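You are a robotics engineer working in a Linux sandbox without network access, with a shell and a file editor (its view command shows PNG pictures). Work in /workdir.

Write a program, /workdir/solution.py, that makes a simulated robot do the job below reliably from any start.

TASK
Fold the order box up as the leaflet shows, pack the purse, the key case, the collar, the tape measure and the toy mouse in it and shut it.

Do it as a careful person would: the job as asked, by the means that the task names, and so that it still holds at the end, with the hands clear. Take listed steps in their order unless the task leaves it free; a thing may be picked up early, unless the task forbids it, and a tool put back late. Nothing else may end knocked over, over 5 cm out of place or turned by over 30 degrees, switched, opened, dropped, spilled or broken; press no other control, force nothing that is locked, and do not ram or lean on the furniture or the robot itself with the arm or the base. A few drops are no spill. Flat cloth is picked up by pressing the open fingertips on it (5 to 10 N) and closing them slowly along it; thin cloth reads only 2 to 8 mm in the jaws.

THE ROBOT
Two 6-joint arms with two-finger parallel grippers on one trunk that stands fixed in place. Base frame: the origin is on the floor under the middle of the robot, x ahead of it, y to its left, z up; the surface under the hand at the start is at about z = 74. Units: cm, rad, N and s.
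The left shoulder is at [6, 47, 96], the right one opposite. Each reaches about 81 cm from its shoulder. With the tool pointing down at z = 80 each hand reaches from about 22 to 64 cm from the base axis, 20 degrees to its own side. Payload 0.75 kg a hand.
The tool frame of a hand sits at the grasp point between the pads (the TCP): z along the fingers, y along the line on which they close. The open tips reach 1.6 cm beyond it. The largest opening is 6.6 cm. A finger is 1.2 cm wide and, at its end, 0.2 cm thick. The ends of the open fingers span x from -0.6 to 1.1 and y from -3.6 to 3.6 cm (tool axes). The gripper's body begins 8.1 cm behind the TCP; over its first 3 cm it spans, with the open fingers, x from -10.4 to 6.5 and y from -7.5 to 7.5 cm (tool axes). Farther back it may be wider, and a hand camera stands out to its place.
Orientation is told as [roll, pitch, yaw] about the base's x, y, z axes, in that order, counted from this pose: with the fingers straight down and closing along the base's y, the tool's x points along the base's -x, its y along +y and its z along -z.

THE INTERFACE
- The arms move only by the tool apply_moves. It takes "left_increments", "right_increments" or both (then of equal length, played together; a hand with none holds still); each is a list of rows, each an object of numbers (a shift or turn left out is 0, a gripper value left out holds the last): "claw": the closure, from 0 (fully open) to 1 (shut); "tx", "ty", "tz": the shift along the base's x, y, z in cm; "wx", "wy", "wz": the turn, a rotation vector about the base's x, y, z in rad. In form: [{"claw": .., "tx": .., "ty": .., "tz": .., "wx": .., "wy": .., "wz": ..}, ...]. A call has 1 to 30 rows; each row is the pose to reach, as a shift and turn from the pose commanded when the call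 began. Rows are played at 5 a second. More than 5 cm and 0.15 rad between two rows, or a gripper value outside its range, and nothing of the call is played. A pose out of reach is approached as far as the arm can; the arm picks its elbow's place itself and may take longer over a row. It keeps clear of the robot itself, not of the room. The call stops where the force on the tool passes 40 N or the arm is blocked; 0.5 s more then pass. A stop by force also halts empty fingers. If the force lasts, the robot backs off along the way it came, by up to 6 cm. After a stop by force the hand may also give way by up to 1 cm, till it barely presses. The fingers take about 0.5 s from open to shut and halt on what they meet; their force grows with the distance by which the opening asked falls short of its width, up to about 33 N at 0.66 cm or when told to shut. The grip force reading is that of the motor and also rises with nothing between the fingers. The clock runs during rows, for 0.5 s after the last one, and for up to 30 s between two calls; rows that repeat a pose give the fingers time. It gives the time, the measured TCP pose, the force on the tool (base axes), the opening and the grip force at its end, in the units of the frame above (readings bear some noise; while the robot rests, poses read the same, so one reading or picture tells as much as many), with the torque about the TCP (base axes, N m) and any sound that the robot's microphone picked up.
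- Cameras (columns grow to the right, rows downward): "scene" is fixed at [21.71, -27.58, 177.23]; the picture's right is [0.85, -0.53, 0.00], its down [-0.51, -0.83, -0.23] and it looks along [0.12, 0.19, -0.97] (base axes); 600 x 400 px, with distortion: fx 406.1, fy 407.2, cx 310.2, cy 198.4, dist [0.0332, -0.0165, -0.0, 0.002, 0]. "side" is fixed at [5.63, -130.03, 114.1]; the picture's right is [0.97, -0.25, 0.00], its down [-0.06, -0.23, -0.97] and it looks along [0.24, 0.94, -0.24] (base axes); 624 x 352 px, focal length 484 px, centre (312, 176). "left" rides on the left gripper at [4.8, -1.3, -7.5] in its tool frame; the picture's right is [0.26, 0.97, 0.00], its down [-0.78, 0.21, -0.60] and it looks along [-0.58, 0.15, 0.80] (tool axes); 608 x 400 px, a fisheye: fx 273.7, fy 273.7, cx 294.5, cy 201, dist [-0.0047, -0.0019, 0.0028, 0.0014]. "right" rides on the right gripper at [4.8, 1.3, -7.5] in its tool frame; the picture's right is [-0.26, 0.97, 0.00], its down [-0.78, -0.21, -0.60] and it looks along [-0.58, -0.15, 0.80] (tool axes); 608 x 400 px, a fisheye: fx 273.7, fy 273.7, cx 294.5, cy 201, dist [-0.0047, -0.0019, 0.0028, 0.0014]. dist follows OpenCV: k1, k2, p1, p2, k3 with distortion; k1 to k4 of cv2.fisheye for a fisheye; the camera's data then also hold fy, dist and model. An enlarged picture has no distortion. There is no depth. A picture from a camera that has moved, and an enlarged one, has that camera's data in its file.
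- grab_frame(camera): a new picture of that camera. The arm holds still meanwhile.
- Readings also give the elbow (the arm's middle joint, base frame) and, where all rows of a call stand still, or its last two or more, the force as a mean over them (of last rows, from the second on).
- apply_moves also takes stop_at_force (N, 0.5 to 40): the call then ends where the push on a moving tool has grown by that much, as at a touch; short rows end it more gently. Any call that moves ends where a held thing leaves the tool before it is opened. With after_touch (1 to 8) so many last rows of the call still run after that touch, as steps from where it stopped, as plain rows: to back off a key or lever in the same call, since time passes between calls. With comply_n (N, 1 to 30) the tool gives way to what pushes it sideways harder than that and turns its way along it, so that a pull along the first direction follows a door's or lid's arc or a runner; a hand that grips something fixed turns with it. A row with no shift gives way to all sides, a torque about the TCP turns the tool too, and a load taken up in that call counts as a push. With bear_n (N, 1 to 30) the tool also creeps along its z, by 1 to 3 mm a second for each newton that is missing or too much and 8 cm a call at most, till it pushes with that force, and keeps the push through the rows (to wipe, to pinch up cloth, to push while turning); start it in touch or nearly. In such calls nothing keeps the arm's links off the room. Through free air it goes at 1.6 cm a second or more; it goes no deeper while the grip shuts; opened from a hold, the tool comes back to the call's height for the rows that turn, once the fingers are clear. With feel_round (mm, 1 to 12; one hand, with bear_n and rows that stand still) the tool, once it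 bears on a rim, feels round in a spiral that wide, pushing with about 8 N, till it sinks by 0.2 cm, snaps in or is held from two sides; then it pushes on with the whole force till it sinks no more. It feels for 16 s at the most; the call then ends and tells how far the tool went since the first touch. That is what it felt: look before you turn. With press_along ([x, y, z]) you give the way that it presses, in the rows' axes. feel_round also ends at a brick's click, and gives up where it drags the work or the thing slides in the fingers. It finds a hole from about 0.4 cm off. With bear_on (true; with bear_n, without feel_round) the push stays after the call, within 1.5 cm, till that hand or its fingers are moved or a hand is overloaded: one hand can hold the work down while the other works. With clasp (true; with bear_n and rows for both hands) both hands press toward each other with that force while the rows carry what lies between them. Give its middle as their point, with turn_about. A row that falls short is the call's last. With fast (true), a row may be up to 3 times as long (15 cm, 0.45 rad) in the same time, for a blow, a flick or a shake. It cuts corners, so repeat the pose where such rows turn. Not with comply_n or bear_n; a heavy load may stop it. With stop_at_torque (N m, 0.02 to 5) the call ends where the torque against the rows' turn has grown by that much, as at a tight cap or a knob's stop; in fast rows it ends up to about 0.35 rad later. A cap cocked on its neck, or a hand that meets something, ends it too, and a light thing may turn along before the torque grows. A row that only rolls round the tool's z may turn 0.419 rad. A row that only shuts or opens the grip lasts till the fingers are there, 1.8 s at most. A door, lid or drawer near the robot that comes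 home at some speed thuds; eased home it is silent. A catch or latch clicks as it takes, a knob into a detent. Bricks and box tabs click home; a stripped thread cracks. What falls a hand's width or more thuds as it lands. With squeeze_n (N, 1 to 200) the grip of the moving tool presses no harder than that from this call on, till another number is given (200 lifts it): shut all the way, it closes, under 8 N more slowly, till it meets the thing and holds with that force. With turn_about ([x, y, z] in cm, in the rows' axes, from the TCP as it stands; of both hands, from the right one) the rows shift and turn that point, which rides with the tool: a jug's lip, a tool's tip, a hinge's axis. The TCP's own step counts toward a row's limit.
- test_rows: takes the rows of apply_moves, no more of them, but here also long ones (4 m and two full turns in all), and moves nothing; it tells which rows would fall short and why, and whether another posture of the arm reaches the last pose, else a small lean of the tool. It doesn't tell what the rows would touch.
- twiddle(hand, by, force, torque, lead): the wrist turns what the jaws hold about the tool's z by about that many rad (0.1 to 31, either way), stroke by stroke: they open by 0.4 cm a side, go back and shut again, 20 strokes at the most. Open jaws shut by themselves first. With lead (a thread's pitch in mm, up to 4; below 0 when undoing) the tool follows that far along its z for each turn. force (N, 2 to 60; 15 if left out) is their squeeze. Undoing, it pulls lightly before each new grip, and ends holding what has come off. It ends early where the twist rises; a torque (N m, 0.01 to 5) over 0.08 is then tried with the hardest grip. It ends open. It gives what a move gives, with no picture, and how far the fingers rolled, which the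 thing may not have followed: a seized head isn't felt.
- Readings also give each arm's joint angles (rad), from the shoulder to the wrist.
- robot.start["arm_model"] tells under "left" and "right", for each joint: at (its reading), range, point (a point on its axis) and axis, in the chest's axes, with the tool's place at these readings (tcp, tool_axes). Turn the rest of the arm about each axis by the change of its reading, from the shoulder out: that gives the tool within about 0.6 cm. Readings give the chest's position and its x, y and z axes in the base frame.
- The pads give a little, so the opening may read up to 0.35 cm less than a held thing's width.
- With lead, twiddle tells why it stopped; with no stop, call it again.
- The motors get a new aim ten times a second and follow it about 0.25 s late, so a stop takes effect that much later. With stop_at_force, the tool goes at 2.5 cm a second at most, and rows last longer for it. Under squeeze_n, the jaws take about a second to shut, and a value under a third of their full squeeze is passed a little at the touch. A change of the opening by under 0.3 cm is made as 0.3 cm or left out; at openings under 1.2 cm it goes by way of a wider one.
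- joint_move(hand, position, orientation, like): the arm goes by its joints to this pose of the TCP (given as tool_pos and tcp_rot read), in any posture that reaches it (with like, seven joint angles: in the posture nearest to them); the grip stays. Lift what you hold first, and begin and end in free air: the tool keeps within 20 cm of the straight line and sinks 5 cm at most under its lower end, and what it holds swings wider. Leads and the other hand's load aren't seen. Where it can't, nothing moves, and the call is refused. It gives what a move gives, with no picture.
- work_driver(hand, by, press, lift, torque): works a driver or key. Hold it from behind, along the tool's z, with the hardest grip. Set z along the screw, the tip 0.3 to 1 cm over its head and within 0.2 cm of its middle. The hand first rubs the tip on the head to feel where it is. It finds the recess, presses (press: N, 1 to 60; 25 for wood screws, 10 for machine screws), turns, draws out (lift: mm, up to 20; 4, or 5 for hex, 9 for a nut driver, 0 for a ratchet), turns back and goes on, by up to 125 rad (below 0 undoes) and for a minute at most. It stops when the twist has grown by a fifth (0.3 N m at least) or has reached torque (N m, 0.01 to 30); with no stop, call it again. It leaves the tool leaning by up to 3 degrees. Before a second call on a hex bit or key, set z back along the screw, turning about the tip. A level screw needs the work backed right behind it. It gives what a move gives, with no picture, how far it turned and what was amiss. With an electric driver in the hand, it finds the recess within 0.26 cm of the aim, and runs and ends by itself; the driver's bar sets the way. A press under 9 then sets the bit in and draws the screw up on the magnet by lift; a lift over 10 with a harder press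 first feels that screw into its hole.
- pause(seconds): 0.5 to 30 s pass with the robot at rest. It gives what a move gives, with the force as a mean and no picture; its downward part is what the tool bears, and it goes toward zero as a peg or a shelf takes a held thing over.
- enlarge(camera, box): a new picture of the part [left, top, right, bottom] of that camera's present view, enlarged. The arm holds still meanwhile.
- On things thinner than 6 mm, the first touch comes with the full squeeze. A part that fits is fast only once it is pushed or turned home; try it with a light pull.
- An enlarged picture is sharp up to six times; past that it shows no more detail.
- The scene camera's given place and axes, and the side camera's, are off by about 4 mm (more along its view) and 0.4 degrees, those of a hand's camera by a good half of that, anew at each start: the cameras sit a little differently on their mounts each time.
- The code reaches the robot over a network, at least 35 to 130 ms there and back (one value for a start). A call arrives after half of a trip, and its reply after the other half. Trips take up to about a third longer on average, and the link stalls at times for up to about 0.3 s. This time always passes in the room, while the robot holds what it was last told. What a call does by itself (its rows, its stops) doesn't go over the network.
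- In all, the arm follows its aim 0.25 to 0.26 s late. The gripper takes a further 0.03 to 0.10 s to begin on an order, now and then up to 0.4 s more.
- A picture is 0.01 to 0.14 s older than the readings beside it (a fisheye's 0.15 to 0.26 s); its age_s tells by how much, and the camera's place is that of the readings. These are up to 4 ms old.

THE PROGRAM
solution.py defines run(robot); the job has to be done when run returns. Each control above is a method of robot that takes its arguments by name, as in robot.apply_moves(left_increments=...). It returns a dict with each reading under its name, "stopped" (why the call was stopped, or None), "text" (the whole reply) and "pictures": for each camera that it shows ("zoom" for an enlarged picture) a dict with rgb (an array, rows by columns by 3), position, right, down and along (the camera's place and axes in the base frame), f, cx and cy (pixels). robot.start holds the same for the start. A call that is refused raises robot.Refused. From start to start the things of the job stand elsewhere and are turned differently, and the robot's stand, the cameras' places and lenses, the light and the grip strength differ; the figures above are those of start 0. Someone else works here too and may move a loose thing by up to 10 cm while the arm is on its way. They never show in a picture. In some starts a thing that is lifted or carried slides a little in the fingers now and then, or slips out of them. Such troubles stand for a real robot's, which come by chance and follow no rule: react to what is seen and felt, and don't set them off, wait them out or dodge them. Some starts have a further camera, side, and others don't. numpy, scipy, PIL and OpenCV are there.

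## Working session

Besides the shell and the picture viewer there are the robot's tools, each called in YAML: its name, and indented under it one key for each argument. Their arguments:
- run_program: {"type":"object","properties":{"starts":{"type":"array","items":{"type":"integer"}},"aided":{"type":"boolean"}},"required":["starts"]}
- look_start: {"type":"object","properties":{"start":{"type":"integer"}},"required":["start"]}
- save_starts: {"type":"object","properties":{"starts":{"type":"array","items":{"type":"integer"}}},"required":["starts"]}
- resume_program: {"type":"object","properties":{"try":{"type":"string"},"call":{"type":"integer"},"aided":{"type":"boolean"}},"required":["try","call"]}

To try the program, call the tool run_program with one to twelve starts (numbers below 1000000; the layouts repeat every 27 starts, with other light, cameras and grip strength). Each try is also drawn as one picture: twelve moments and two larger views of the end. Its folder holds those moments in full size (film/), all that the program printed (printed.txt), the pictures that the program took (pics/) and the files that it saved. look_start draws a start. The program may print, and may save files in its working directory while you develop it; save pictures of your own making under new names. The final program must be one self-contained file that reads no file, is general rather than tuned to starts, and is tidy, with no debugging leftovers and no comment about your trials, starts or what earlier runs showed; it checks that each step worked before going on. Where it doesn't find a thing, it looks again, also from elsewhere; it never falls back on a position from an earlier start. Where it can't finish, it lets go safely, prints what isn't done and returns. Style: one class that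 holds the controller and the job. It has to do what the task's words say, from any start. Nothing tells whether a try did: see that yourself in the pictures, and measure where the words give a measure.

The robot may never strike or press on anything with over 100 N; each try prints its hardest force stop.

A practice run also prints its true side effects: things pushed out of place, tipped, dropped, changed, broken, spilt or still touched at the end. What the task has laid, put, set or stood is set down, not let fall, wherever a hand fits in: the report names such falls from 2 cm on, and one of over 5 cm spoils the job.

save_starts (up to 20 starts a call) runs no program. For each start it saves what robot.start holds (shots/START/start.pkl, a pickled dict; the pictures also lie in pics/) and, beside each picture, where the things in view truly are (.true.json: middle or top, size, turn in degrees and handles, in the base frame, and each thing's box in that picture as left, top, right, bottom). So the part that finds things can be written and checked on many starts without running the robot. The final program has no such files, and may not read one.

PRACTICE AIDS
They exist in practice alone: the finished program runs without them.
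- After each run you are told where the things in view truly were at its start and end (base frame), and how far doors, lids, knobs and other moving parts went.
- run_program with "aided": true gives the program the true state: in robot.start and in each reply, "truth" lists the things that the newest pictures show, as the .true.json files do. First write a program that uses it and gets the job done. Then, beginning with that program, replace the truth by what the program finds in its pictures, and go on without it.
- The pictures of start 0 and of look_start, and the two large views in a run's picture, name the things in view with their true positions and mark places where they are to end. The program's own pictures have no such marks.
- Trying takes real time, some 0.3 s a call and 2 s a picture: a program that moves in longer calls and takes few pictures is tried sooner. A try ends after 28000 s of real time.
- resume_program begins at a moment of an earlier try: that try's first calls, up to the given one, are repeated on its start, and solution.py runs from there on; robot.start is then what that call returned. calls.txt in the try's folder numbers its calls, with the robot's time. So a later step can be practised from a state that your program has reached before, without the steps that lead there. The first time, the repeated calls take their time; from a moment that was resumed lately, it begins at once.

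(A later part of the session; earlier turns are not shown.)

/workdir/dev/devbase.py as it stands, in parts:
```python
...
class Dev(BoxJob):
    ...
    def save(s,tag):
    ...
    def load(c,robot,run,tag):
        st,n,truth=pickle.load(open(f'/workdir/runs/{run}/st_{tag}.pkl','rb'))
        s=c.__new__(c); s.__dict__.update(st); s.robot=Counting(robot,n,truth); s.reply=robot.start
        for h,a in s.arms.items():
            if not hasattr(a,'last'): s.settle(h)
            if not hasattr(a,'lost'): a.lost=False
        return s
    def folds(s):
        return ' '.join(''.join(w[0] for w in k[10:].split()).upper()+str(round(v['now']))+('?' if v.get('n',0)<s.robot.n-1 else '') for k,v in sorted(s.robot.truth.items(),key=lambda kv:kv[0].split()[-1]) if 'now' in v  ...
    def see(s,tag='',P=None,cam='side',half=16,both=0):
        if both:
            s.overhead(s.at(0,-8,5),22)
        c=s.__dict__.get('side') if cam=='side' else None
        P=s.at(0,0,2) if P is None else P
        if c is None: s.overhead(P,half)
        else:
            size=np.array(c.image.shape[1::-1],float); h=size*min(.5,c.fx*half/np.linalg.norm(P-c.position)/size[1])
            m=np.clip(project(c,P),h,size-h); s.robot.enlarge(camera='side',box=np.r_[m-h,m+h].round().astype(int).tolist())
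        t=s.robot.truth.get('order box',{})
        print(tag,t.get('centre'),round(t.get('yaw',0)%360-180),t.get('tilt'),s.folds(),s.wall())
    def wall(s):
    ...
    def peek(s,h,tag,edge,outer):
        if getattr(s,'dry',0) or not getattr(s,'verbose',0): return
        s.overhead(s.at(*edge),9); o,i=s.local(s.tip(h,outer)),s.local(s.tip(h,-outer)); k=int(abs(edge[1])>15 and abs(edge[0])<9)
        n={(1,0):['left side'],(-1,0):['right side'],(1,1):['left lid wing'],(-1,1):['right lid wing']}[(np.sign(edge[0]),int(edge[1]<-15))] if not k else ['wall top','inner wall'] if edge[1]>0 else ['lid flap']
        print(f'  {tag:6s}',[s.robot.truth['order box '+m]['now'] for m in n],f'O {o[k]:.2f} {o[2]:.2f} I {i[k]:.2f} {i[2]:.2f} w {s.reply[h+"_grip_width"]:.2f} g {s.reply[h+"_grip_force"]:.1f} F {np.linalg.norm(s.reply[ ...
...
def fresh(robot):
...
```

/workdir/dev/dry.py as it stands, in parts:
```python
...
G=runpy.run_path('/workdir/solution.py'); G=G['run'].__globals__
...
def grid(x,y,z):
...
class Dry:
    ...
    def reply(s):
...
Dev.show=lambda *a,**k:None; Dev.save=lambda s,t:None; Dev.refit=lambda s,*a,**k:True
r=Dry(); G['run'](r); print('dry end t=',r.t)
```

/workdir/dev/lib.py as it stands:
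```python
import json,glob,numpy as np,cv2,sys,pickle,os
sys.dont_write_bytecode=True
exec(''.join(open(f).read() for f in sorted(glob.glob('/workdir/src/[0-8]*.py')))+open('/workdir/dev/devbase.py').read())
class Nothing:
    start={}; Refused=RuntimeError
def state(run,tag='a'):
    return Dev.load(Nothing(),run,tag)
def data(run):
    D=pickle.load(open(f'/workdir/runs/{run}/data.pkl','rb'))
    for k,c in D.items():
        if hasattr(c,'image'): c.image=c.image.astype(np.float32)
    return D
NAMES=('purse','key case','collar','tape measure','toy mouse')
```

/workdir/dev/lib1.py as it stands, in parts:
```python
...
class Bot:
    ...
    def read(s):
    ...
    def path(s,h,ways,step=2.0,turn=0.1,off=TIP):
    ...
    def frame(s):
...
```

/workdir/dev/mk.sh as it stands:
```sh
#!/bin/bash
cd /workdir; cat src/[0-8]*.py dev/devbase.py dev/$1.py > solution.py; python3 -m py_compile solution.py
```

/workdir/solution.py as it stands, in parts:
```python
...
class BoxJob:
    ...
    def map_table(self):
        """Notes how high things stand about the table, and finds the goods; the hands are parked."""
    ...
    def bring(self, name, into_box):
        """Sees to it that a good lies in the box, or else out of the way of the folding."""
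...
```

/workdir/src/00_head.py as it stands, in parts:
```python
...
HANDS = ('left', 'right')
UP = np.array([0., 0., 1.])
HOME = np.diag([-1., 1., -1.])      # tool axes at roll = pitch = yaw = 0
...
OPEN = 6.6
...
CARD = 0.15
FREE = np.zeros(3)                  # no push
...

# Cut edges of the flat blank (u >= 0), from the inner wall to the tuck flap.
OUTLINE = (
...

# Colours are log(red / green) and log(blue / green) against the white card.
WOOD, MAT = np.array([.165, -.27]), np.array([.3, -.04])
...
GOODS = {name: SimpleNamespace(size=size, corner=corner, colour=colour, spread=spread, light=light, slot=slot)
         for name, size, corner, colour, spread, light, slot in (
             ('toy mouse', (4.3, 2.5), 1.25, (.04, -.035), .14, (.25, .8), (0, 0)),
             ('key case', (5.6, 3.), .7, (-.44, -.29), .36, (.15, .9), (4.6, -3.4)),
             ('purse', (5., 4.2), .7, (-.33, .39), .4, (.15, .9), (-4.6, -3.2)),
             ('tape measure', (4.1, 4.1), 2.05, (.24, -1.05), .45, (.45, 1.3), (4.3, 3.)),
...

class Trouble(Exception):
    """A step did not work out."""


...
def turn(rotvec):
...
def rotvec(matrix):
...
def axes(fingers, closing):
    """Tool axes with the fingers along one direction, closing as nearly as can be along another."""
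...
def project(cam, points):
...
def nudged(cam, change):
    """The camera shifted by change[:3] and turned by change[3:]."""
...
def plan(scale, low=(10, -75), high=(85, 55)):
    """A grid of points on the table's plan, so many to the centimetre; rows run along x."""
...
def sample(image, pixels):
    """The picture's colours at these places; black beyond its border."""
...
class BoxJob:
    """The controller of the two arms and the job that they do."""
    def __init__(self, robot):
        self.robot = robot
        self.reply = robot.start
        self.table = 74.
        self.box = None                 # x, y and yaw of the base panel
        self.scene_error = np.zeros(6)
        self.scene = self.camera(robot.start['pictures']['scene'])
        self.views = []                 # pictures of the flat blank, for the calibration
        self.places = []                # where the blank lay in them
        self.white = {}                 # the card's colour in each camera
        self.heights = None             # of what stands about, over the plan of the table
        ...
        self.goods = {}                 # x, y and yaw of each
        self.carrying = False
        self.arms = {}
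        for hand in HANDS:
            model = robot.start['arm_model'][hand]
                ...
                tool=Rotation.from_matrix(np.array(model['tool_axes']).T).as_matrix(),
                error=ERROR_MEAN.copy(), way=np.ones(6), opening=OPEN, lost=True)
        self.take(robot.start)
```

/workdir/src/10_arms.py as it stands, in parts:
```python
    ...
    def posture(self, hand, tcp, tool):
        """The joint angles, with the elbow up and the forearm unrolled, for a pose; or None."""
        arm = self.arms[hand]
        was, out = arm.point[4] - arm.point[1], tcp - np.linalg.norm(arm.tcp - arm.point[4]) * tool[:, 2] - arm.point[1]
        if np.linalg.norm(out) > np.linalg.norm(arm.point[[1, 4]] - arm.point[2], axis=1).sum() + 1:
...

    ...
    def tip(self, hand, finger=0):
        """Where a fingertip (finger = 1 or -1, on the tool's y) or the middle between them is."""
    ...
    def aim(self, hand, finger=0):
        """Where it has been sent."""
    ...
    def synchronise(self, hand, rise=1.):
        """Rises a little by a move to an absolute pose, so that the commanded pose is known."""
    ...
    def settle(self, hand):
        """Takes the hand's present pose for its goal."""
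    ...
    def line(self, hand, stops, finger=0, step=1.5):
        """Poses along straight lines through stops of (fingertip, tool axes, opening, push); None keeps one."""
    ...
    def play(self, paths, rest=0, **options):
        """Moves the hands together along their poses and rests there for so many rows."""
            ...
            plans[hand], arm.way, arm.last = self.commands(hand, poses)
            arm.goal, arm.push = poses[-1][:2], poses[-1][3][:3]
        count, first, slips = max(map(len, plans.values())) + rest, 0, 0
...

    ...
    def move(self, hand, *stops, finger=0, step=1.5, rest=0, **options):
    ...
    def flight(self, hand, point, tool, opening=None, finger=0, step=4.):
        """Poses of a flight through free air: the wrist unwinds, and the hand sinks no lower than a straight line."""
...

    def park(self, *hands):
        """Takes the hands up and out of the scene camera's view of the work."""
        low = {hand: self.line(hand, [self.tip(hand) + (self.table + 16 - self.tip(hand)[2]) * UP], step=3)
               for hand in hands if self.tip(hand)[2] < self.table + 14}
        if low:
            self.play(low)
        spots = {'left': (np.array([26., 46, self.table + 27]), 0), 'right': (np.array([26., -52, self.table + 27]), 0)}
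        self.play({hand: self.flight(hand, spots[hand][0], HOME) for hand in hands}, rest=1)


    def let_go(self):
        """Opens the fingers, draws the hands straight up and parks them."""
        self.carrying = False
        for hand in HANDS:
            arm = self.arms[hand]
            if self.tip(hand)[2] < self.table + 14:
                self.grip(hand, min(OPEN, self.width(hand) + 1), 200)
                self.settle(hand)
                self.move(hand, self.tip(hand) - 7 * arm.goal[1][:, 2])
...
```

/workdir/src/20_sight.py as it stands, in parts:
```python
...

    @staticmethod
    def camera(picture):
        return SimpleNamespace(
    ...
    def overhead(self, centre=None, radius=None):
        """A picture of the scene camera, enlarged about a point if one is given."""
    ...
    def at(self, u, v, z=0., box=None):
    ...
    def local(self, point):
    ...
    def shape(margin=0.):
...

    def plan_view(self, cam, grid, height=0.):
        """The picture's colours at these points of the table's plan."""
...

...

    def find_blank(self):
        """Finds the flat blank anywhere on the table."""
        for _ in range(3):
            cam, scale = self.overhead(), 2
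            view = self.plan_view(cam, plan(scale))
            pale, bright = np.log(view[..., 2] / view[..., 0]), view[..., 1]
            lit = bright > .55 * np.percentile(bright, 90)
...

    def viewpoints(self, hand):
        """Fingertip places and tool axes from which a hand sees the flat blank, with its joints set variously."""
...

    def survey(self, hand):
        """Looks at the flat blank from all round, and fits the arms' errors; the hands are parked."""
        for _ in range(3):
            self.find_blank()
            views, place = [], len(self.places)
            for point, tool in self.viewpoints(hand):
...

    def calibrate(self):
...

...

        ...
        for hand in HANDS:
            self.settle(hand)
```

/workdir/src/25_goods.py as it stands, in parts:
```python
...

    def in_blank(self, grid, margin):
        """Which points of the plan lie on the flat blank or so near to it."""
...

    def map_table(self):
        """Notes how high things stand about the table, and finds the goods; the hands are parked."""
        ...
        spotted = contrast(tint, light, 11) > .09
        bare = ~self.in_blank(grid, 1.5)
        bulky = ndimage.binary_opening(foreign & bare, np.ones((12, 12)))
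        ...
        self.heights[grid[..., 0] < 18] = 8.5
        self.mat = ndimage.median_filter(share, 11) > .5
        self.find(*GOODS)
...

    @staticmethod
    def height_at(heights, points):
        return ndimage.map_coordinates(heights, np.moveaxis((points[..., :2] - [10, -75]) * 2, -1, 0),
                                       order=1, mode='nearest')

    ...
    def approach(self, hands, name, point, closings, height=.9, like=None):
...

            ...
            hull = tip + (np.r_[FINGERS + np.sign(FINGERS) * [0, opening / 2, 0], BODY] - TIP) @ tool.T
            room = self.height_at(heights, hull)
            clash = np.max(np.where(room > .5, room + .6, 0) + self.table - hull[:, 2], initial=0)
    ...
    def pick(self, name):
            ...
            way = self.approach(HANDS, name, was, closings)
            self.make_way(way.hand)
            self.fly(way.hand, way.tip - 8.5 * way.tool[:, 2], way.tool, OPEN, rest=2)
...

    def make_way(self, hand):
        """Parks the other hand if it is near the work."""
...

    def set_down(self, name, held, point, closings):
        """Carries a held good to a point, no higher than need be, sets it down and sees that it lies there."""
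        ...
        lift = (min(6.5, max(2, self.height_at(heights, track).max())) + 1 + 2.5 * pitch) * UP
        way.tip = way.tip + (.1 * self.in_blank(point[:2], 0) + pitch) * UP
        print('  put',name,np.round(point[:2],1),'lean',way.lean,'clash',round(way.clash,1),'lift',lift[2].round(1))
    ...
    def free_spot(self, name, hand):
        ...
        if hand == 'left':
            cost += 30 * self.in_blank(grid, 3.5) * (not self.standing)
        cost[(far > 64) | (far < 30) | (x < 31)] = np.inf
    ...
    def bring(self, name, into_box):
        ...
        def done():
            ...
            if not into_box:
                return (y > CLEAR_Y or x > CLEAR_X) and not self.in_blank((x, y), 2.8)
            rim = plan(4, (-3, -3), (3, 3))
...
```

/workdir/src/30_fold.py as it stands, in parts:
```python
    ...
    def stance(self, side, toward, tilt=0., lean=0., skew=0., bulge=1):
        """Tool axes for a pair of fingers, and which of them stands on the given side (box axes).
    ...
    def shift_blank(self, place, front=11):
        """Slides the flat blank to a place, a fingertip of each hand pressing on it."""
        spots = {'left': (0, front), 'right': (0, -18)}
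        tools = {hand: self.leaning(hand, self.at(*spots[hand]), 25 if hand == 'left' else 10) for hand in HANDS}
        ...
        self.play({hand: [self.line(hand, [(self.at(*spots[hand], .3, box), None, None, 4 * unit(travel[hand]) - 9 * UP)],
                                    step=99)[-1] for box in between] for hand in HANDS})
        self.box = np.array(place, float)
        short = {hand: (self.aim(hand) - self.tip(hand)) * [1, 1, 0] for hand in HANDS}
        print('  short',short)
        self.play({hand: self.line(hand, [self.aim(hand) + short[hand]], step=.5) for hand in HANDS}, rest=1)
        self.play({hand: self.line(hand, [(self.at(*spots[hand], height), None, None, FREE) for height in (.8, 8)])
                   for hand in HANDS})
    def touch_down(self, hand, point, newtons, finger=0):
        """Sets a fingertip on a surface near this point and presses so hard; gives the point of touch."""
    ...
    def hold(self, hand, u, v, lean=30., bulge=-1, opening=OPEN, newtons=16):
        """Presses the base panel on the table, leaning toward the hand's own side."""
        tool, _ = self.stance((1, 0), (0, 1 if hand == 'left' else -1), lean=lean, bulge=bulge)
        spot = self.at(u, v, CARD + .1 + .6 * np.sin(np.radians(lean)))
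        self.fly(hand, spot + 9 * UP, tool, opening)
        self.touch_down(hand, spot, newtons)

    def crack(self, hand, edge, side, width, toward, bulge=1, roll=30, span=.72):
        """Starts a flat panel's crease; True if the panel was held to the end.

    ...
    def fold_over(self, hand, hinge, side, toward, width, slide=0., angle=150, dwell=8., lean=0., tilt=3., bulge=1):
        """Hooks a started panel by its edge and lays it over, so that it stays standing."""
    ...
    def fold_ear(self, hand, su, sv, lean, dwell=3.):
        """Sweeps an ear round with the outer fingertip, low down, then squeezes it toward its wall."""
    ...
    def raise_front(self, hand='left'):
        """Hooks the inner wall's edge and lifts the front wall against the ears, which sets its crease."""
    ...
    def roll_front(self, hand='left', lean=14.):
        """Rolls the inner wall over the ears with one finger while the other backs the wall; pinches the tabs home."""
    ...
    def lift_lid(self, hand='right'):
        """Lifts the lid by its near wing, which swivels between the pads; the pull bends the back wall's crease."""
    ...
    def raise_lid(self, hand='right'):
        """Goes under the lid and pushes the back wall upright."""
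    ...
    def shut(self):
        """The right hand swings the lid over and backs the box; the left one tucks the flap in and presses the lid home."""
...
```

View /workdir/dev/v.png

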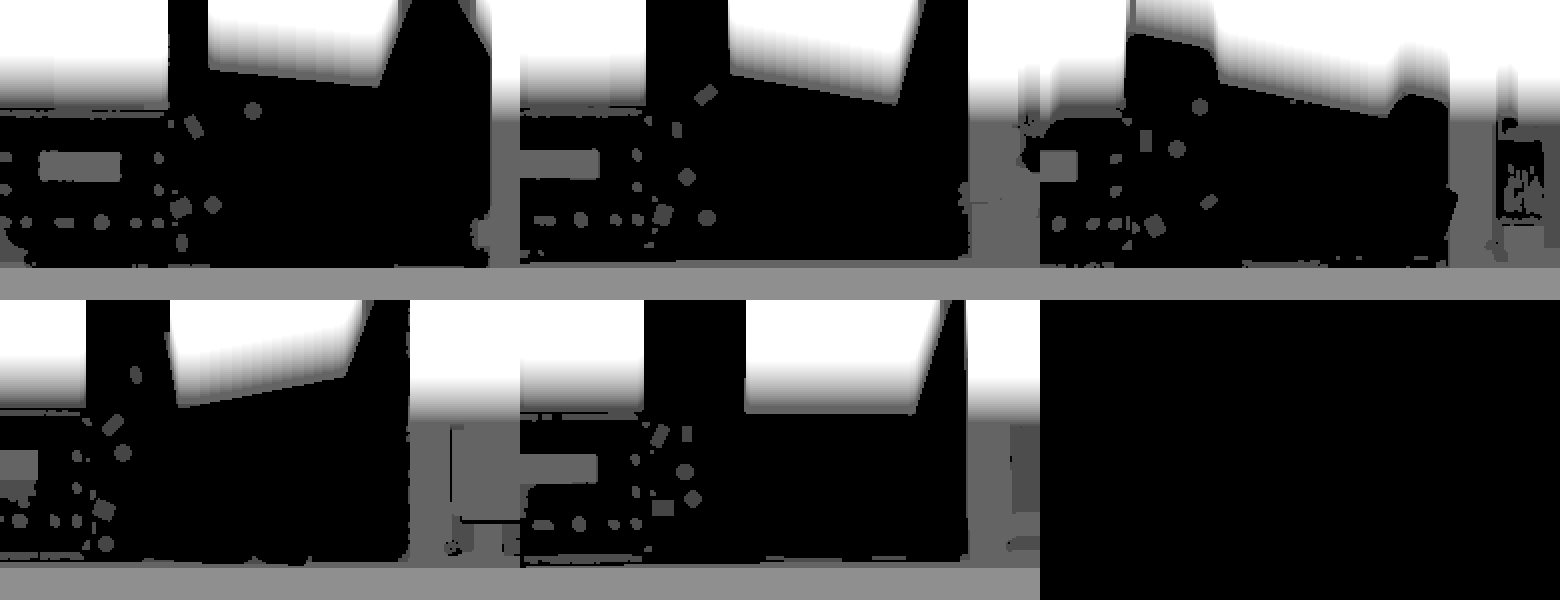

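View /workdir/runs/073_start24/film.png

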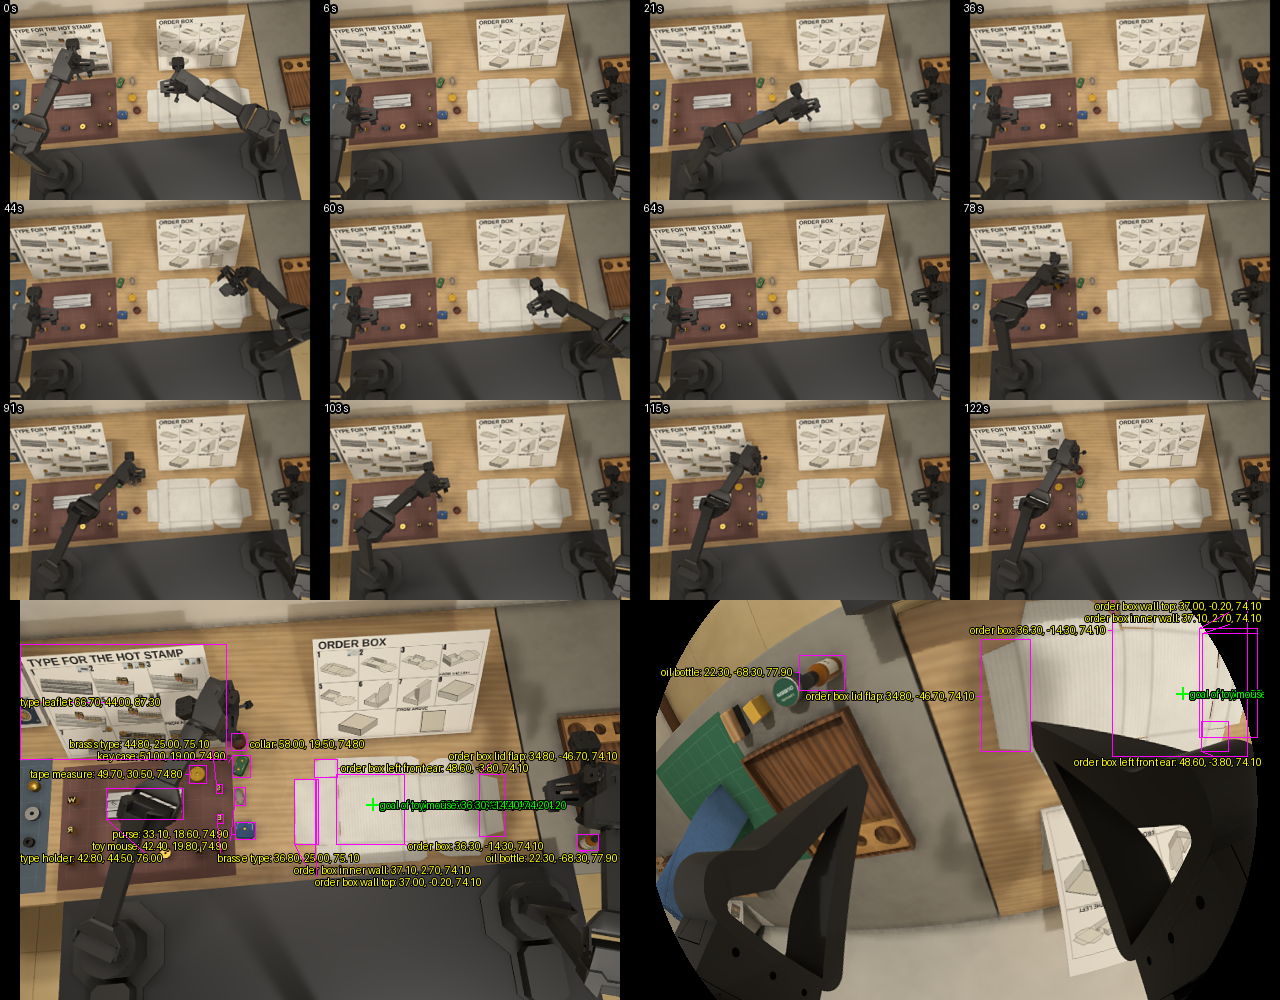

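```bash
cd /workdir && python3 - <<'E'
s=open('src/00_head.py').read()
a=s.index("# Cut edges of the flat"); b=s.index("# Colours are log")
s=s[:a]+'''# The panels of the blank: what each hangs on, the way it lies from its crease, and its outline, which
# begins on that crease.  Those on the far side (u > 0) are mirrored to the near side.
PANELS = {
    'base': (None, (0, 0), ((9.1, 8.45), (9.1, -8.45))),
    'front wall': ('base', (0, 1), ((9., 8.45), (9., 13.8))),
    'wall top': ('front wall', (0, 1), ((8.9, 13.8), (8.9, 14.3))),
    'inner wall': ('wall top', (0, 1), ((8.9, 14.3), (8.58, 19.69), (6.9, 19.69), (6.6, 19.89), (3.6, 19.89), (3.3, 19.69))),
    'back wall': ('base', (0, -1), ((9., -8.45), (9., -14.))),
    'lid': ('back wall', (0, -1), ((8.8, -14.), (8.8, -30.1))),
    'flap': ('lid', (0, -1), ((8.3, -30.1), (7.1, -34.7))),
    'far wall': ('base', (1, 0), ((9.1, 8.25), (14.53, 8.25), (14.53, -8.2), (9.1, -8.2))),
    'far front ear': ('far wall', (0, 1), ((9.3, 8.25), (9.3, 14.29), (13.38, 14.29), (14.39, 12.25), (14.39, 8.25))),
    'far back ear': ('far wall', (0, -1), ((14.38, -8.2), (14.38, -12.08), (13.35, -14.09), (9.3, -14.09), (9.3, -8.2))),
    'far wing': ('lid', (1, 0), ((8.8, -14.3), (9.75, -14.58), (10.57, -15.1), (11.58, -16.18), (12.55, -17.67),
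                                 (13.46, -19.5), (13.45, -27.73), (8.8, -29.59))),
}
for _name, (_parent, _way, _outline) in list(PANELS.items()):
    _mirrored = tuple((-u, v) for u, v in _outline)
    if _name.startswith('far'):
        PANELS[_name.replace('far', 'near')] = (_parent.replace('far', 'near'), (-_way[0], _way[1]), _mirrored)
    else:
        PANELS[_name] = (_parent, _way, _outline + _mirrored[::-1])

'''+s[b:]
s=s.replace('''        self.scene_error = np''','''        self.folds = dict.fromkeys(PANELS, 0.)      # degrees by which each panel is turned up
        self.scene_error = np''')
open('src/00_head.py','w').write(s)

s=open('src/20_sight.py').read()
a=s.index("    @staticmethod\n    def rim"); b=s.index("    def plan_view")
s=s[:a]+'''    def panels(self, box=None, folds=None):
        """The corners of every panel, in the base frame."""
        box = self.box if box is None else box
        frames, corners = {None: (turn(box[2] * UP), self.at(0, 0, CARD / 2, box))}, []
        for (name, (parent, (du, dv), outline)), degrees in zip(PANELS.items(), self.folds.values() if folds is None else folds):
            (rot, shift), outline = frames[parent], np.c_[outline, np.zeros(len(outline))]
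            step = turn(np.radians(degrees) * np.array([dv, -du, 0]))
            frames[name] = rot, shift = rot @ step, shift + rot @ (outline[0] - step @ outline[0])
            corners.append(outline @ rot.T + shift + CARD / 2 * UP)
        return corners

    @staticmethod
    def rim(panels):
        """Points all round each panel, and points a little farther along its edge."""
        corners = np.concatenate(panels)
        return BETWEEN[0] @ corners, BETWEEN[1] @ corners

    @staticmethod
    def silhouette(polygons, shape):
        mask = np.zeros(shape[:2], np.uint8)
        for polygon in polygons:
            cv2.fillPoly(mask, [np.clip(polygon * 8, -1e5, 1e5).round().astype(np.int32)], 1, shift=3)
        return mask

    def edges(self, cam, panels, reach):
        """Seeks the box's outline against the table, up to reach pixels off: which rim points, where, which way."""
        points, ahead = self.rim(panels)
        pixels = project(cam, points)
        run = project(cam, ahead) - pixels
        out = run[:, ::-1] * [1, -1] / (np.linalg.norm(run, axis=1)[:, None] + 1e-9)
        mask = self.silhouette(np.split(pixels, np.cumsum(BETWEEN[2])[:-1]), cam.image.shape)
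        inside = [np.max([ndimage.map_coordinates(mask, (pixels + side * gap * out).T[::-1], order=0)
                          for gap in (2.5, 4, 6)], 0).astype(int) for side in (-1, 1)]
        out *= (inside[0] - inside[1])[:, None]
        steps = np.arange(-reach - 3, reach + 3.01, .5)
        colour = sample(cam.image, pixels[:, None] + steps[:, None] * out[:, None]) + 5
        red, blue = colour[..., 0], colour[..., 2]
        drop = blue[:, 4:-8] - blue[:, 8:-4]
        pale = np.log(blue / red)
        card = (pale[:, :-12] - pale[:, 12:] > .15) & (blue[:, :-12] > 80) & (red[:, 12:] > .45 * red[:, :-12])
        score, rows = np.where(card, drop, 0), np.arange(len(points))
        best = np.clip(score.argmax(1), 1, drop.shape[1] - 2)
        before, peak, after = (drop[rows, best + k] for k in (-1, 0, 1))
        found = (score[rows, best] > 10) & (peak >= before) & (peak >= after)
        offset = steps[6:-6][best] + .25 * (before - after) / np.minimum(before - 2 * peak + after, -1e-3)
        return found, (pixels + offset[:, None] * out)[found], out[found]

    def register(self, cam, reaches):
        """Places the camera so that the flat blank fits its picture; None if it does not."""
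        panels, change = self.panels(), np.zeros(6)
        for reach in reaches:
            found, pixels, out = self.edges(nudged(cam, change), panels, reach)
            if found.sum() < 40:
                return None
            points = self.rim(panels)[0][found]
            fit = least_squares(lambda x: np.r_[((project(nudged(cam, x), points) - pixels) * out).sum(1), .3 * x[:3], 3 * x[3:]],
                                change, loss='cauchy', f_scale=max(reach / 6, .3))
            change = fit.x
        if (np.abs(fit.fun[:-6]) < .5).sum() < max(40, .7 * found.sum()):
            return None
        placed = nudged(cam, change)
        spread = np.linalg.inv(fit.jac.T @ fit.jac) * .3 ** 2
        return SimpleNamespace(position=self.local(placed.position), axes=turn(-self.box[2] * UP) @ placed.axes,
                               spread=spread)

    def locate(self, cam, reaches=(16, 8, 4, 2), least=50):
        """Fits the box's place and its folds to its outline in a picture; True if they fit."""
        def misses(x):
            off = ((project(cam, self.rim(self.panels(x[:3], x[3:]))[0][found]) - pixels) * out).sum(1)
            return np.r_[off / np.sqrt(1 + (off / max(reach / 5, .6)) ** 2), (x - expected) / doubt]

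        expected = x = np.r_[self.box, list(self.folds.values())]
        doubt = np.array([3, 3, .2] + [3 if degrees else .2 for degrees in self.folds.values()])
        for reach in reaches:
            found, pixels, out = self.edges(cam, self.panels(x[:3], x[3:]), reach)
            if found.sum() < least:
                return False
            fit = least_squares(misses, x, x_scale=doubt, max_nfev=12)
            x = fit.x
        spread = np.sqrt(np.diag(np.linalg.inv(fit.jac.T @ fit.jac)))
        self.quality = found.sum(), (np.abs(fit.fun[:-len(x)]) < .5).sum(), spread[:3] * [1, 1, 20]
        if (np.abs(fit.fun[:-len(x)]) < .5).sum() < max(least, .6 * found.sum()) or (spread[:3] * [1, 1, 20]).max() > .25:
            return False
        self.box, self.seen = x[:3], dict(zip(PANELS, x[3:]))
        return True

'''+s[b:]
a=s.index("    def find_blank"); b=s.index("    def viewpoints")
s=s[:a]+'''    def search(self, cam):
        """Seeks the box, folded as it should be by now, anywhere on the table."""
        view = self.plan_view(cam, plan(2))
        pale, bright = np.log(view[..., 2] / view[..., 0]), view[..., 1]
        lit = bright > .55 * np.percentile(bright, 90)
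        card = np.where(lit & (pale > np.percentile(pale[lit], [20, 85]).mean()), 1, -1).astype(np.float32)
        card = cv2.copyMakeBorder(card, 80, 80, 80, 80, cv2.BORDER_CONSTANT, value=-1)
        best, (x, y, turned) = (-np.inf,), self.box
        for yaw in turned + np.radians(np.arange(-60, 61, 3) if self.places else np.arange(-180, 180, 3)):
            shadows = (cam.position + (corners - cam.position) * (self.table - cam.position[2]) / (corners[:, 2:] - cam.position[2])
                       for corners in self.panels((x, y, yaw)))
            inside = self.silhouette([(shadow[:, 1::-1] - [y, x]) * 2 + 80 for shadow in shadows], (161, 161))
            ring = cv2.dilate(inside, np.ones((11, 11))) - inside
            score = cv2.matchTemplate(card, (inside / inside.sum() - ring / ring.sum()).astype(np.float32), cv2.TM_CCORR)
            row, column = np.unravel_index(score.argmax(), score.shape)
            best = max(best, (score.max(), 10 + row / 2, -75 + column / 2, yaw))
        self.box = np.array(best[1:])

    def look(self):
        """Finds the box afresh; the hands go out of the view, though one that holds it only if it must."""
        self.park(*(hand for hand in HANDS if hand != self.holder))
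        was = self.box
        for attempt in range(3):
            if attempt:
                self.park(*HANDS)
                self.search(self.overhead())
            if self.locate(self.overhead(self.at(0, -7), 30 + 6 * attempt), least=50 if self.holder else 80):
                return
            self.box = was
        raise Trouble('the box is not to be seen')

'''+s[b:]
s=s.replace("            self.find_blank()\n","            self.look()\n")
s=s.replace('''        for _ in range(3):
            self.look()
''','''        for _ in range(3):
            self.search(self.overhead())
            self.look()
''')
open('src/20_sight.py','w').write(s)

s=open('src/00_head.py').read()
s=s.replace('''class Trouble''','''def spacing():
    """Weights on the panels' corners for points every half centimetre round them and just beyond; and their counts."""
    outlines = [np.array(outline) for _, _, outline in PANELS.values()]
    corners, weights, counts = iter(np.eye(sum(map(len, outlines)))), [], []
    for outline in outlines:
        own, before = [next(corners) for _ in outline], len(weights)
        for k in range(len(outline)):
            count = int(2 * np.linalg.norm(outline[k] - outline[k - 1])) + 1
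            weights += [[own[k - 1] + (own[k] - own[k - 1]) * (step + more) / count for more in (.5, .6)] for step in range(count)]
        counts.append(len(weights) - before)
    return *np.moveaxis(weights, 1, 0), counts


BETWEEN = spacing()


class Trouble''')
s=s.replace("        self.box = None                 # x, y and yaw of the base panel","        self.box = np.array([40., 0, 0])        # x, y and yaw of the base panel")
s=s.replace("        self.carrying = False\n","        self.holder = None              # the hand that presses the box on the table\n        self.carrying = False\n")
s=s.replace("way=np.ones(6), opening=OPEN, lost=True)","way=np.ones(6), opening=OPEN, lost=True, parked=False)")
open('src/00_head.py','w').write(s)

s=open('src/25_goods.py').read()
a=s.index("    def in_blank"); b=s.index("    def map_table")
s=s[:a]+'''    def off_box(self):
        """How far each point of the plan is from the box."""
        mask = self.silhouette([(corners[:, 1::-1] - [-75, 10]) * 2 for corners in self.panels()], plan(2).shape)
        return ndimage.distance_transform_edt(1 - mask) / 2

'''+s[b:]
s=s.replace("bare = ~self.in_blank(grid, 1.5)","bare = self.off_box() > 1.3")
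s=s.replace("(.1 * self.in_blank(point[:2], 0) + pitch)","(.05 + pitch)")
s=s.replace("30 * self.in_blank(grid, 3.5) * (not self.standing)","30 * (self.off_box() < 3.5)")
s=s.replace("and not self.in_blank((x, y), 2.8)","and self.read_plan(self.off_box(), np.array([[x, y]])) > 2.6")
s=s.replace("def height_at(heights, points):\n        return ndimage.map_coordinates(heights,","def read_plan(values, points):\n        return ndimage.map_coordinates(values,").replace("self.height_at(","self.read_plan(")
a=s.index("    def make_way"); b=s.index("    def set_down")
s=s[:a]+s[b:]
s=s.replace("self.make_way(way.hand)","self.park(HANDS[way.hand == 'left'])")
s=s.replace("        self.mat = ndimage","        self.leaflet = grid[leaflets & (np.abs(grid[..., 1] + 17) < 25), 0].min(initial=99)\n        self.mat = ndimage")
open('src/25_goods.py','w').write(s)

s=open('src/10_arms.py').read()
a=s.index("    def park"); b=s.index("    def let_go")
s=s[:a]+'''    def park(self, *hands):
        """Draws the hands back and takes them out of the scene camera's view of the work."""
        hands, low = [hand for hand in hands if not self.arms[hand].parked], {}
        for hand in hands:
            fingers, height = self.arms[hand].goal[1][:, 2], self.aim(hand)[2] - self.table
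            if height < 8:
                low[hand] = self.line(hand, [(self.aim(hand) + .6 * UP, None, None, FREE),
                                             self.aim(hand) + (9 - height) * fingers / min(fingers[2], -.7)], step=2.5)
        if low:
            self.play(low)
        if hands:
            self.play({hand: self.flight(hand, np.array([26, 46 if hand == 'left' else -52, self.table + 27]), HOME)
                       for hand in hands}, rest=1)
        for hand in hands:
            self.arms[hand].parked = True
            self.holder = None if hand == self.holder else self.holder

'''+s[b:]
s=s.replace('''                self.settle(hand)
                self.move(hand, self.tip(hand) - 7 * arm.goal[1][:, 2])
''','''                self.settle(hand)
''').replace('''            arm = self.arms[hand]
            if self.tip(hand)[2] < self.table + 14:''','''            if not self.arms[hand].parked:''').replace("Opens the fingers, draws the hands straight up and parks them.","Opens the fingers and parks the hands.")
s=s.replace("arm.goal, arm.push = poses[-1][:2], poses[-1][3][:3]","arm.goal, arm.push, arm.parked = poses[-1][:2], poses[-1][3][:3], False")
open('src/10_arms.py','w').write(s)
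s=open('dev/devbase.py').read()
s=s.replace("            if not hasattr(a,'lost'): a.lost=False\n","            if not hasattr(a,'lost'): a.lost=False\n            if not hasattr(a,'parked'): a.parked=False\n        for k,v in dict(folds=dict.fromkeys(PANELS,0.),holder=None,standing=False,leaflet=60.).items(): s.__dict__.setdefault(k,v)\n")
s=s.replace("    def folds(s):","    def tf(s):").replace("s.folds()","s.tf()")
open('dev/devbase.py','w').write(s)
E
cat > /tmp/a.py <<'E'
exec(open('/workdir/dev/lib.py').read())
import time
for r in sorted(glob.glob('/workdir/runs/071*')):
    r=os.path.basename(r); D=data(r); j=state(r); b=j.box.copy(); j.places=[]; j.box=np.array([40.,0,0]); t=time.time(); j.search(D['full']); t1=time.time()
    print(r,j.box-b,j.locate(D['full']),(j.box-b)*[1,1,57],j.quality,t1-t,time.time()-t1); j.box=b
    old=[v for v in j.views if v[0]]
    for (k,c),v in zip([(k,c) for k,c in D.items() if k[0]=='survey'],old):
        s=j.register(c,(35,20,10,4,2)); print('  ',k[1],s and (s.position-v[3].position,np.degrees(rotvec(s.axes@v[3].axes.T))))
E
python3 /tmp/a.py
```

```text
071_start16 [-0.19 -0.13  0.02] True [0.1  0.03 0.03] (np.int64(321), np.int64(317), array([0.03, 0.03, 0.03])) 0.1966090202331543 0.23387646675109863
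   left (array([-0.01, -0.  , -0.  ]), array([ 0.01, -0.02, -0.  ]))
   left (array([-0.01, -0.  ,  0.  ]), array([-0.  , -0.02, -0.01]))
   left (array([ 0.  , -0.01,  0.01]), array([0.01, 0.02, 0.01]))
   left (array([ 0.01, -0.01,  0.01]), array([0.01, 0.02, 0.  ]))
   left (array([-0.,  0., -0.]), array([-0.01, -0.01, -0.01]))
   left (array([-0.01, -0.01, -0.01]), array([ 0.01, -0.03,  0.  ]))
   right (array([-0.01, -0.  , -0.  ]), array([ 0.  , -0.02,  0.  ]))
   right (array([-0.02, -0.01,  0.01]), array([-0.01, -0.05,  0.  ]))
   right (array([0.  , 0.01, 0.  ]), array([-0.01,  0.01, -0.01]))
   right (array([0.02, 0.  , 0.01]), array([-0.  ,  0.04, -0.01]))
   right (array([-0.  ,  0.01,  0.01]), array([-0.02,  0.  , -0.  ]))
   right (array([0.01, 0.  , 0.  ]), array([-0.01,  0.01,  0.  ]))
071_start19 [ 0.37 -0.24 -0.01] True [ 0.09 -0.04 -0.  ] (np.int64(337), np.int64(337), array([0.02, 0.03, 0.03])) 0.19297051429748535 0.20138025283813477
   left (array([-0., -0.,  0.]), array([ 0.,  0., -0.]))
   left (array([-0.01, -0.  ,  0.  ]), array([-0.  , -0.03, -0.  ]))
   left (array([ 0.01, -0.  ,  0.  ]), array([ 0.  ,  0.02, -0.  ]))
   left (array([ 0., -0., -0.]), array([ 0.  , -0.  ,  0.01]))
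   left (array([ 0.01, -0.  ,  0.01]), array([ 0.01,  0.02, -0.  ]))
   left (array([-0.  ,  0.  , -0.01]), array([-0.  , -0.01, -0.  ]))
   right (array([ 0.01, -0.  ,  0.01]), array([ 0.  ,  0.02, -0.  ]))
   right (array([-0.  ,  0.  ,  0.01]), array([-0.  , -0.01,  0.01]))
   right (array([ 0.  , -0.01, -0.01]), array([ 0.02, -0.01,  0.01]))
   right (array([0.  , 0.01, 0.01]), array([-0.01,  0.01, -0.01]))
   right (array([0.  , 0.  , 0.01]), array([-0.  ,  0.01,  0.  ]))
   right (array([0.01, 0.  , 0.01]), array([-0.  ,  0.02,  0.  ]))
071_start2 [ 0.49  0.08 -0.01] True [ 0.11 -0.04 -0.01] (np.int64(249), np.int64(249), array([0.03, 0.03, 0.03])) 0.20166587829589844 0.20844554901123047
   left (array([ 0.03, -0.01,  0.03]), array([0.01, 0.07, 0.  ]))
   left (array([-0.06, -0.01,  0.01]), array([ 0.  , -0.13, -0.03]))
   left (array([-0.03, -0.01,  0.02]), array([ 0.03, -0.04,  0.02]))
   left (array([-0.01,  0.01, -0.01]), array([-0.01, -0.02, -0.01]))
   left (array([-0.01, -0.  , -0.01]), array([-0.  , -0.04, -0.  ]))
   left (array([-0.02,  0.05, -0.02]), array([-0.09, -0.06, -0.05]))
   right (array([-0.,  0.,  0.]), array([ 0., -0., -0.]))
   right (array([ 0.04,  0.01, -0.02]), array([ 0.01,  0.08, -0.  ]))
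   right (array([-0.01,  0.  ,  0.01]), array([-0.01, -0.03,  0.  ]))
   right (array([-0.01, -0.  ,  0.  ]), array([-0.  , -0.01,  0.  ]))
   right (array([-0.01, -0.  , -0.  ]), array([ 0.01, -0.03,  0.  ]))
   right (array([ 0.01, -0.01, -0.  ]), array([0.01, 0.  , 0.  ]))
071_start8 [ 0.37  0.09 -0.01] True [ 0.05  0.05 -0.02] (np.int64(279), np.int64(279), array([0.03, 0.03, 0.03])) 0.1979978084564209 0.19931745529174805
   left (array([-0.,  0.,  0.]), array([-0.  , -0.01, -0.  ]))
   left (array([ 0.01, -0.01,  0.  ]), array([0.01, 0.01, 0.  ]))
   left (array([-0.02, -0.02,  0.01]), array([ 0.  , -0.04,  0.  ]))
   left (array([ 0.01,  0.01, -0.01]), array([-0.02,  0.01, -0.02]))
   left (array([-0.01, -0.  ,  0.  ]), array([-0.  , -0.01, -0.  ]))
   left (array([ 0.  , -0.  ,  0.01]), array([ 0.02,  0.  , -0.  ]))
   right (array([0., 0., 0.]), array([-0.  , -0.  ,  0.01]))
   right (array([-0.04,  0.01,  0.  ]), array([-0.01, -0.07, -0.01]))
   right (array([-0.02,  0.01,  0.  ]), array([-0.01, -0.02, -0.01]))
   right (array([0., 0., 0.]), array([ 0.  ,  0.  , -0.01]))
   right (array([ 0.01, -0.  ,  0.  ]), array([ 0.01,  0.03, -0.  ]))
   right (array([0.02, 0.  , 0.02]), array([ 0.  ,  0.04, -0.01]))
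```

```bash
cd /workdir && python3 - <<'E'
s=open('src/30_fold.py').read()
s=s.replace('''        self.box = np.array(place, float)
        short = {hand: (self.aim(hand) - self.tip(hand)) * [1, 1, 0] for hand in HANDS}
        print('  short',short)
        self.play({hand: self.line(hand, [self.aim(hand) + short[hand]], step=.5) for hand in HANDS}, rest=1)
''','''        self.box = np.array(place, float)
''').replace("step=99)[-1] for box in between] for hand in HANDS})","step=99)[-1] for box in between] for hand in HANDS}, rest=1)")
s=s.replace('''        tool, _ = self.stance((1, 0), (0, 1 if hand == 'left' else -1), lean=lean, bulge=bulge)
''','''        if self.holder == hand:
            return
        self.park(*HANDS)
        tool, _ = self.stance((1, 0), (0, 1 if hand == 'left' else -1), lean=lean, bulge=bulge)
''').replace('''        self.touch_down(hand, spot, newtons)

    def crack''','''        self.touch_down(hand, spot, newtons)
        self.holder = hand

    def crack''')
open('src/30_fold.py','w').write(s)
E
cat > src/40_job.py <<'E'
    # ---------------------------------------------------------------- the job

    def place(self, x, y, degrees=0., front=11., within=.7):
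        """Slides the box till it lies at a place."""
        place = np.array([x, y, np.radians(degrees)])
        for attempt in range(4):
            if np.abs((self.box - place) * [1, 1, 22]).max() < within + .3 * attempt:
                return
            self.park(*HANDS)
            self.shift_blank(place, front)
            self.look()
        raise Trouble('the box does not slide to its place')

    def prepare(self):
        for hand in HANDS:
            self.synchronise(hand)
        self.park(*HANDS)
        for hand in HANDS:
            self.survey(hand)
        self.map_table()

    def clear_room(self):
        for name in sorted(GOODS, key=lambda name: -self.goods[name][1]):
            self.bring(name, into_box=False)
        self.look()

    def start_crease(self, name, place, *how, **options):
        for _ in range(3):
            self.place(*place, **options)
            held = self.crack('right', *how)
            self.folds[name] = 12.
            self.look()
            print('crack',name,held)
            if held:
                return

    def start_creases(self):
        near, far = min(45., self.leaflet - 16.5), min(40.5, self.leaflet - 17.2)
        self.start_crease('inner wall', (min(39.5, far), -14.8, 5), (-2.2, 19.69), (0, 1), 5.39, (1, 0), 1, 39, front=16.5)
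        self.start_crease('near wall', (near, -13), (-14.53, -4), (-1, 0), 5.43, (0, -1), -1, 33)
        self.start_crease('near wing', (near, -13), (-13.45, -23), (-1, 0), 4.65, (0, -1), -1, 33, within=1.6)
        self.start_crease('far wall', (far, -13), (14.53, -5), (1, 0), 5.43, (0, -1), -1, 31)
        self.start_crease('far wing', (far, -13), (13.45, -23), (1, 0), 4.65, (0, -1), -1, 30, within=1.6)
        self.start_crease('flap', (far, -8.2), (0, -34.7), (0, -1), 4.6, (1, 0), 1, 30)

    def raise_sides(self):
        self.place(min(40.5, self.leaflet - 17.2), -8.2)
        self.hold('left', 0, 5, 28, 1, opening=4, newtons=18)
        self.fold_over('right', (-9.1, -2), (-1, 0), (0, -1), 5.43, slide=4, lean=6, tilt=8, angle=149, dwell=18)
        self.folds['near wall'] = 90
        self.look()
        self.hold('left', 0, 5, 28, 1, opening=4, newtons=18)
        self.fold_over('right', (9.1, -3), (1, 0), (0, -1), 5.43, slide=2, lean=16, angle=149, dwell=18)
        self.folds['far wall'] = 90
        self.look()

    def turn_ears(self):
        for name, su in (('far', 1), ('near', -1)):
            self.hold('left', 0, 5, 28, 1, opening=4, newtons=18)
            self.fold_ear('right', su, -1, 18)
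            self.folds[name + ' back ear'] = 85
            self.look()
        for name, su in (('near', -1), ('far', 1)):
            self.hold('right', 0, -3.6, 35, 1, opening=0, newtons=18)
            self.fold_ear('left', su, 1, 30 if su > 0 else 20)
            self.folds[name + ' front ear'] = 85
            self.look()

    def lock_front(self):
        self.hold('right', 0, -3.6, 35, 1, opening=0, newtons=18)
        self.raise_front()
        self.folds['front wall'] = 55
        self.roll_front()
        self.folds.update({'front wall': 90, 'wall top': 90, 'inner wall': 90})
        self.look()
        self.standing = True

    def ready_lid(self):
        self.place(38.7, 4.5, front=1.5)
        for name, su in (('near', -1), ('far', 1)):
            self.hold('left', 0, -16.5, 31, 1, opening=5, newtons=22)
            self.fold_over('right', (8.8 * su, -24), (su, 0), (0, -1), 4.65, lean=16, angle=161, dwell=5)
            self.folds[name + ' wing'] = 95
            self.look()
        self.hold('left', 0, -16.5, 31, 1, opening=5, newtons=22)
        self.fold_over('right', (2, -30.1), (0, -1), (1, 0), 4.6, lean=5, tilt=20, angle=119, dwell=3)
        self.folds['flap'] = 63
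        self.park(*HANDS)
        self.look()

    def raise_back(self):
        self.hold('left', 0, -1, 28, 1, opening=4.5, newtons=18)
        self.lift_lid()
        self.raise_lid()
        self.folds['back wall'], self.folds['lid'] = 34, 1
        self.park(*HANDS)
        self.look()

    def pack(self):
        for name in GOODS:
            self.bring(name, into_box=True)
        self.look()

    def close(self):
        self.shut()
        self.folds.update({'back wall': 90, 'lid': 90, 'flap': 90})
        self.look()

E
cat >> dev/devbase.py <<'E'
SHORT={'inner wall':'inner wall','wall top':'wall top','front wall':'front wall','back wall':'back wall','lid':'lid','flap':'lid flap'}
for _a,_b in (('far','left'),('near','right')): SHORT.update({_a+' wall':_b+' side',_a+' front ear':_b+' front ear',_a+' back ear':_b+' back ear',_a+' wing':_b+' lid wing'})
def _look(s):
    BoxJob.look(s); T=s.robot.truth; t=T.get('order box')
    s.__dict__.setdefault('looks',0); s.looks+=1
    if not t: print('look',s.robot.n,s.box*[1,1,57.3],s.quality[:2],{k:round(v) for k,v in s.seen.items() if abs(v)>2}); return
    e=s.box[:2]-t['centre'][:2]; s.__dict__.setdefault('gauge',e)
    ab=lambda k:''.join(w[0] for w in k.split()).upper()+('g' if 'wing' in k else '')
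    out=[]
    for k,n in SHORT.items():
        v=T.get('order box '+n,{}); now=v.get('now',0)
        if (abs(now)>2 or s.folds[k]) and not (s.__dict__.setdefault('told',{}).get(k,(99,))[0]-now)**2<4: out.append(f"{ab(k)}{now:.0f}{'?' if v.get('n',0)<s.robot.n else ''}/{s.seen[k]:.0f}"); s.told[k]=(now,)
    print(f'look {s.robot.n} t{s.reply["time"]:.0f}',s.box*[1,1,57.3],'err',e-s.gauge,f'{(np.degrees(s.box[2])-t["yaw"])%360-180:.1f} q{s.quality[1]}/{s.quality[0]}',*out)
Dev.look=_look
_see=Dev.see; Dev.see=lambda s,*a,**k:_see(s,*a,**k) if getattr(s,'verbose',0) else None
_show=Dev.show; Dev.show=lambda s,*a,**k:_show(s,*a,**k) if getattr(s,'verbose',0) else None
STAGES=('prepare','clear_room','start_creases','raise_sides','turn_ears','lock_front','ready_lid','raise_back','pack','close')
def stages(j,first='prepare',last='close'):
    for k in STAGES[STAGES.index(first):STAGES.index(last)+1]:
        print('==',k)
        try: getattr(j,k)()
        except Trouble as e: print('FAILED',k,e); return
        j.save(k)
E
cat > dev/x7.py <<'E'
def run(robot):
    stages(fresh(robot))
E
cat > dev/dry2.py <<'E'
#!/usr/bin/env python3
# dry run of all stages on the given layouts
import sys,glob,json
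src=open('/workdir/dev/dry.py').read().replace("r=Dry(); G['run'](r); print('dry end t=',r.t)","")
exec(src)
import io,contextlib
Dev.see=lambda *a,**k:None
def look(s): s.park(*(h for h in G['HANDS'] if h!=s.holder))
Dev.look=look
first,last=sys.argv[1:3]
for a in sys.argv[3:]:
    n,foot=map(float,a.split(',')); T={}
    for f in glob.glob(f'/workdir/shots/{int(n)}/pics/*.true.json'): T.update({t['name']:t for t in json.load(open(f))['things']})
    r=Dry(); j=Dev.load(r,'073_start11','b'); j.leaflet=foot; j.box=np.r_[T['order box']['centre'][:2],np.radians(T['order box']['yaw']%360-180)]
    if first in('turn_ears','lock_front'): j.box=np.array([min(40.5,foot-17.2),-8.2,0])
    if first in('raise_back','close'): j.box=np.array([38.7,4.5,0])
    j.pack=lambda:None
    if last=='shift': j.crack=lambda *a:1/0
    o=io.StringIO()
    with contextlib.redirect_stdout(o):
        try: G['stages'](j,first,'start_creases' if last=='shift' else last)
        except ZeroDivisionError: pass
    print(a,'t',round(r.t),*[l for l in o.getvalue().split('\n') if '!!' in l or 'FAIL' in l or l.startswith('==') and last!='shift'],sep='\n' if last!='shift' else ' ')
E
dev/mk.sh x7; time python3 dev/dry2.py start_creases close 24,56.2 4,66; python3 dev/dry2.py start_creases shift $(for i in $(seq 0 26); do echo $i,66; done)
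```

```text
24,56.2
t
721
== start_creases
== raise_sides
  !! t=293 hands 4.7 table 9.0 platform 1.0 elbow 1.84 ['right']
== turn_ears
== lock_front
== ready_lid
  !! t=544 hands 40.6 table 1.4 platform 12.3 elbow 0.79 ['left']
  !! t=606 hands 13.6 table 1.4 platform 12.3 elbow 0.80 ['left', 'right']
== raise_back
== pack
== close
4,66
t
724
== start_creases
== raise_sides
== turn_ears
== lock_front
== ready_lid
  !! t=547 hands 40.6 table 1.4 platform 12.3 elbow 0.79 ['left']
  !! t=609 hands 13.6 table 1.4 platform 12.3 elbow 0.80 ['left', 'right']
== raise_back
== pack
== close
0,66 t 19
1,66 t 18
2,66 t 18
3,66 t 20
4,66 t 18
5,66 t 18
6,66 t 20
7,66 t 19
8,66 t 21   !! t=8 hands 20.8 table 7.4 platform 1.1 elbow 1.10 ['left', 'right']   !! t=9 hands 20.8 table 5.3 platform 0.3 elbow 1.12 ['left', 'right']   !! t=15 hands 20.8 table 5.2 platform 0.3 elbow 1.12 ['left', 'right']
9,66 t 20   !! t=8 hands 20.7 table 5.5 platform 0.7 elbow 1.43 ['left', 'right']   !! t=13 hands 20.9 table 5.3 platform 0.7 elbow 1.44 ['left', 'right']
10,66 t 18
11,66 t 17
12,66 t 18
13,66 t 19
14,66 t 18
15,66 t 18
16,66 t 21
17,66 t 17
18,66 t 18
19,66 t 16
20,66 t 20
21,66 t 18
22,66 t 18
23,66 t 19
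24,66 t 17
25,66 t 19
26,66 t 17
real	0m17.165s
user	0m17.257s
sys	0m0.060s
```

```bash
cd /workdir && python3 - <<'E'
s=open('src/30_fold.py').read()
s=s.replace("spots = {'left': (0, front), 'right': (0, -18)}","spots = {hand: (np.clip(32 - self.at(0, v)[0], 0, 6), v) for hand, v in zip(HANDS, (front, -18))}")
open('src/30_fold.py','w').write(s)
E
cat > dev/x7.py <<'E'
import contextlib
def run(robot):
    with open('log.txt','w',buffering=1) as f, contextlib.redirect_stdout(f):
        stages(fresh(robot))
E
dev/mk.sh x7; python3 dev/dry2.py start_creases shift 8,66 9,66 7,66 2,66
```

```text
8,66 t 21
9,66 t 20
7,66 t 19
2,66 t 18
```

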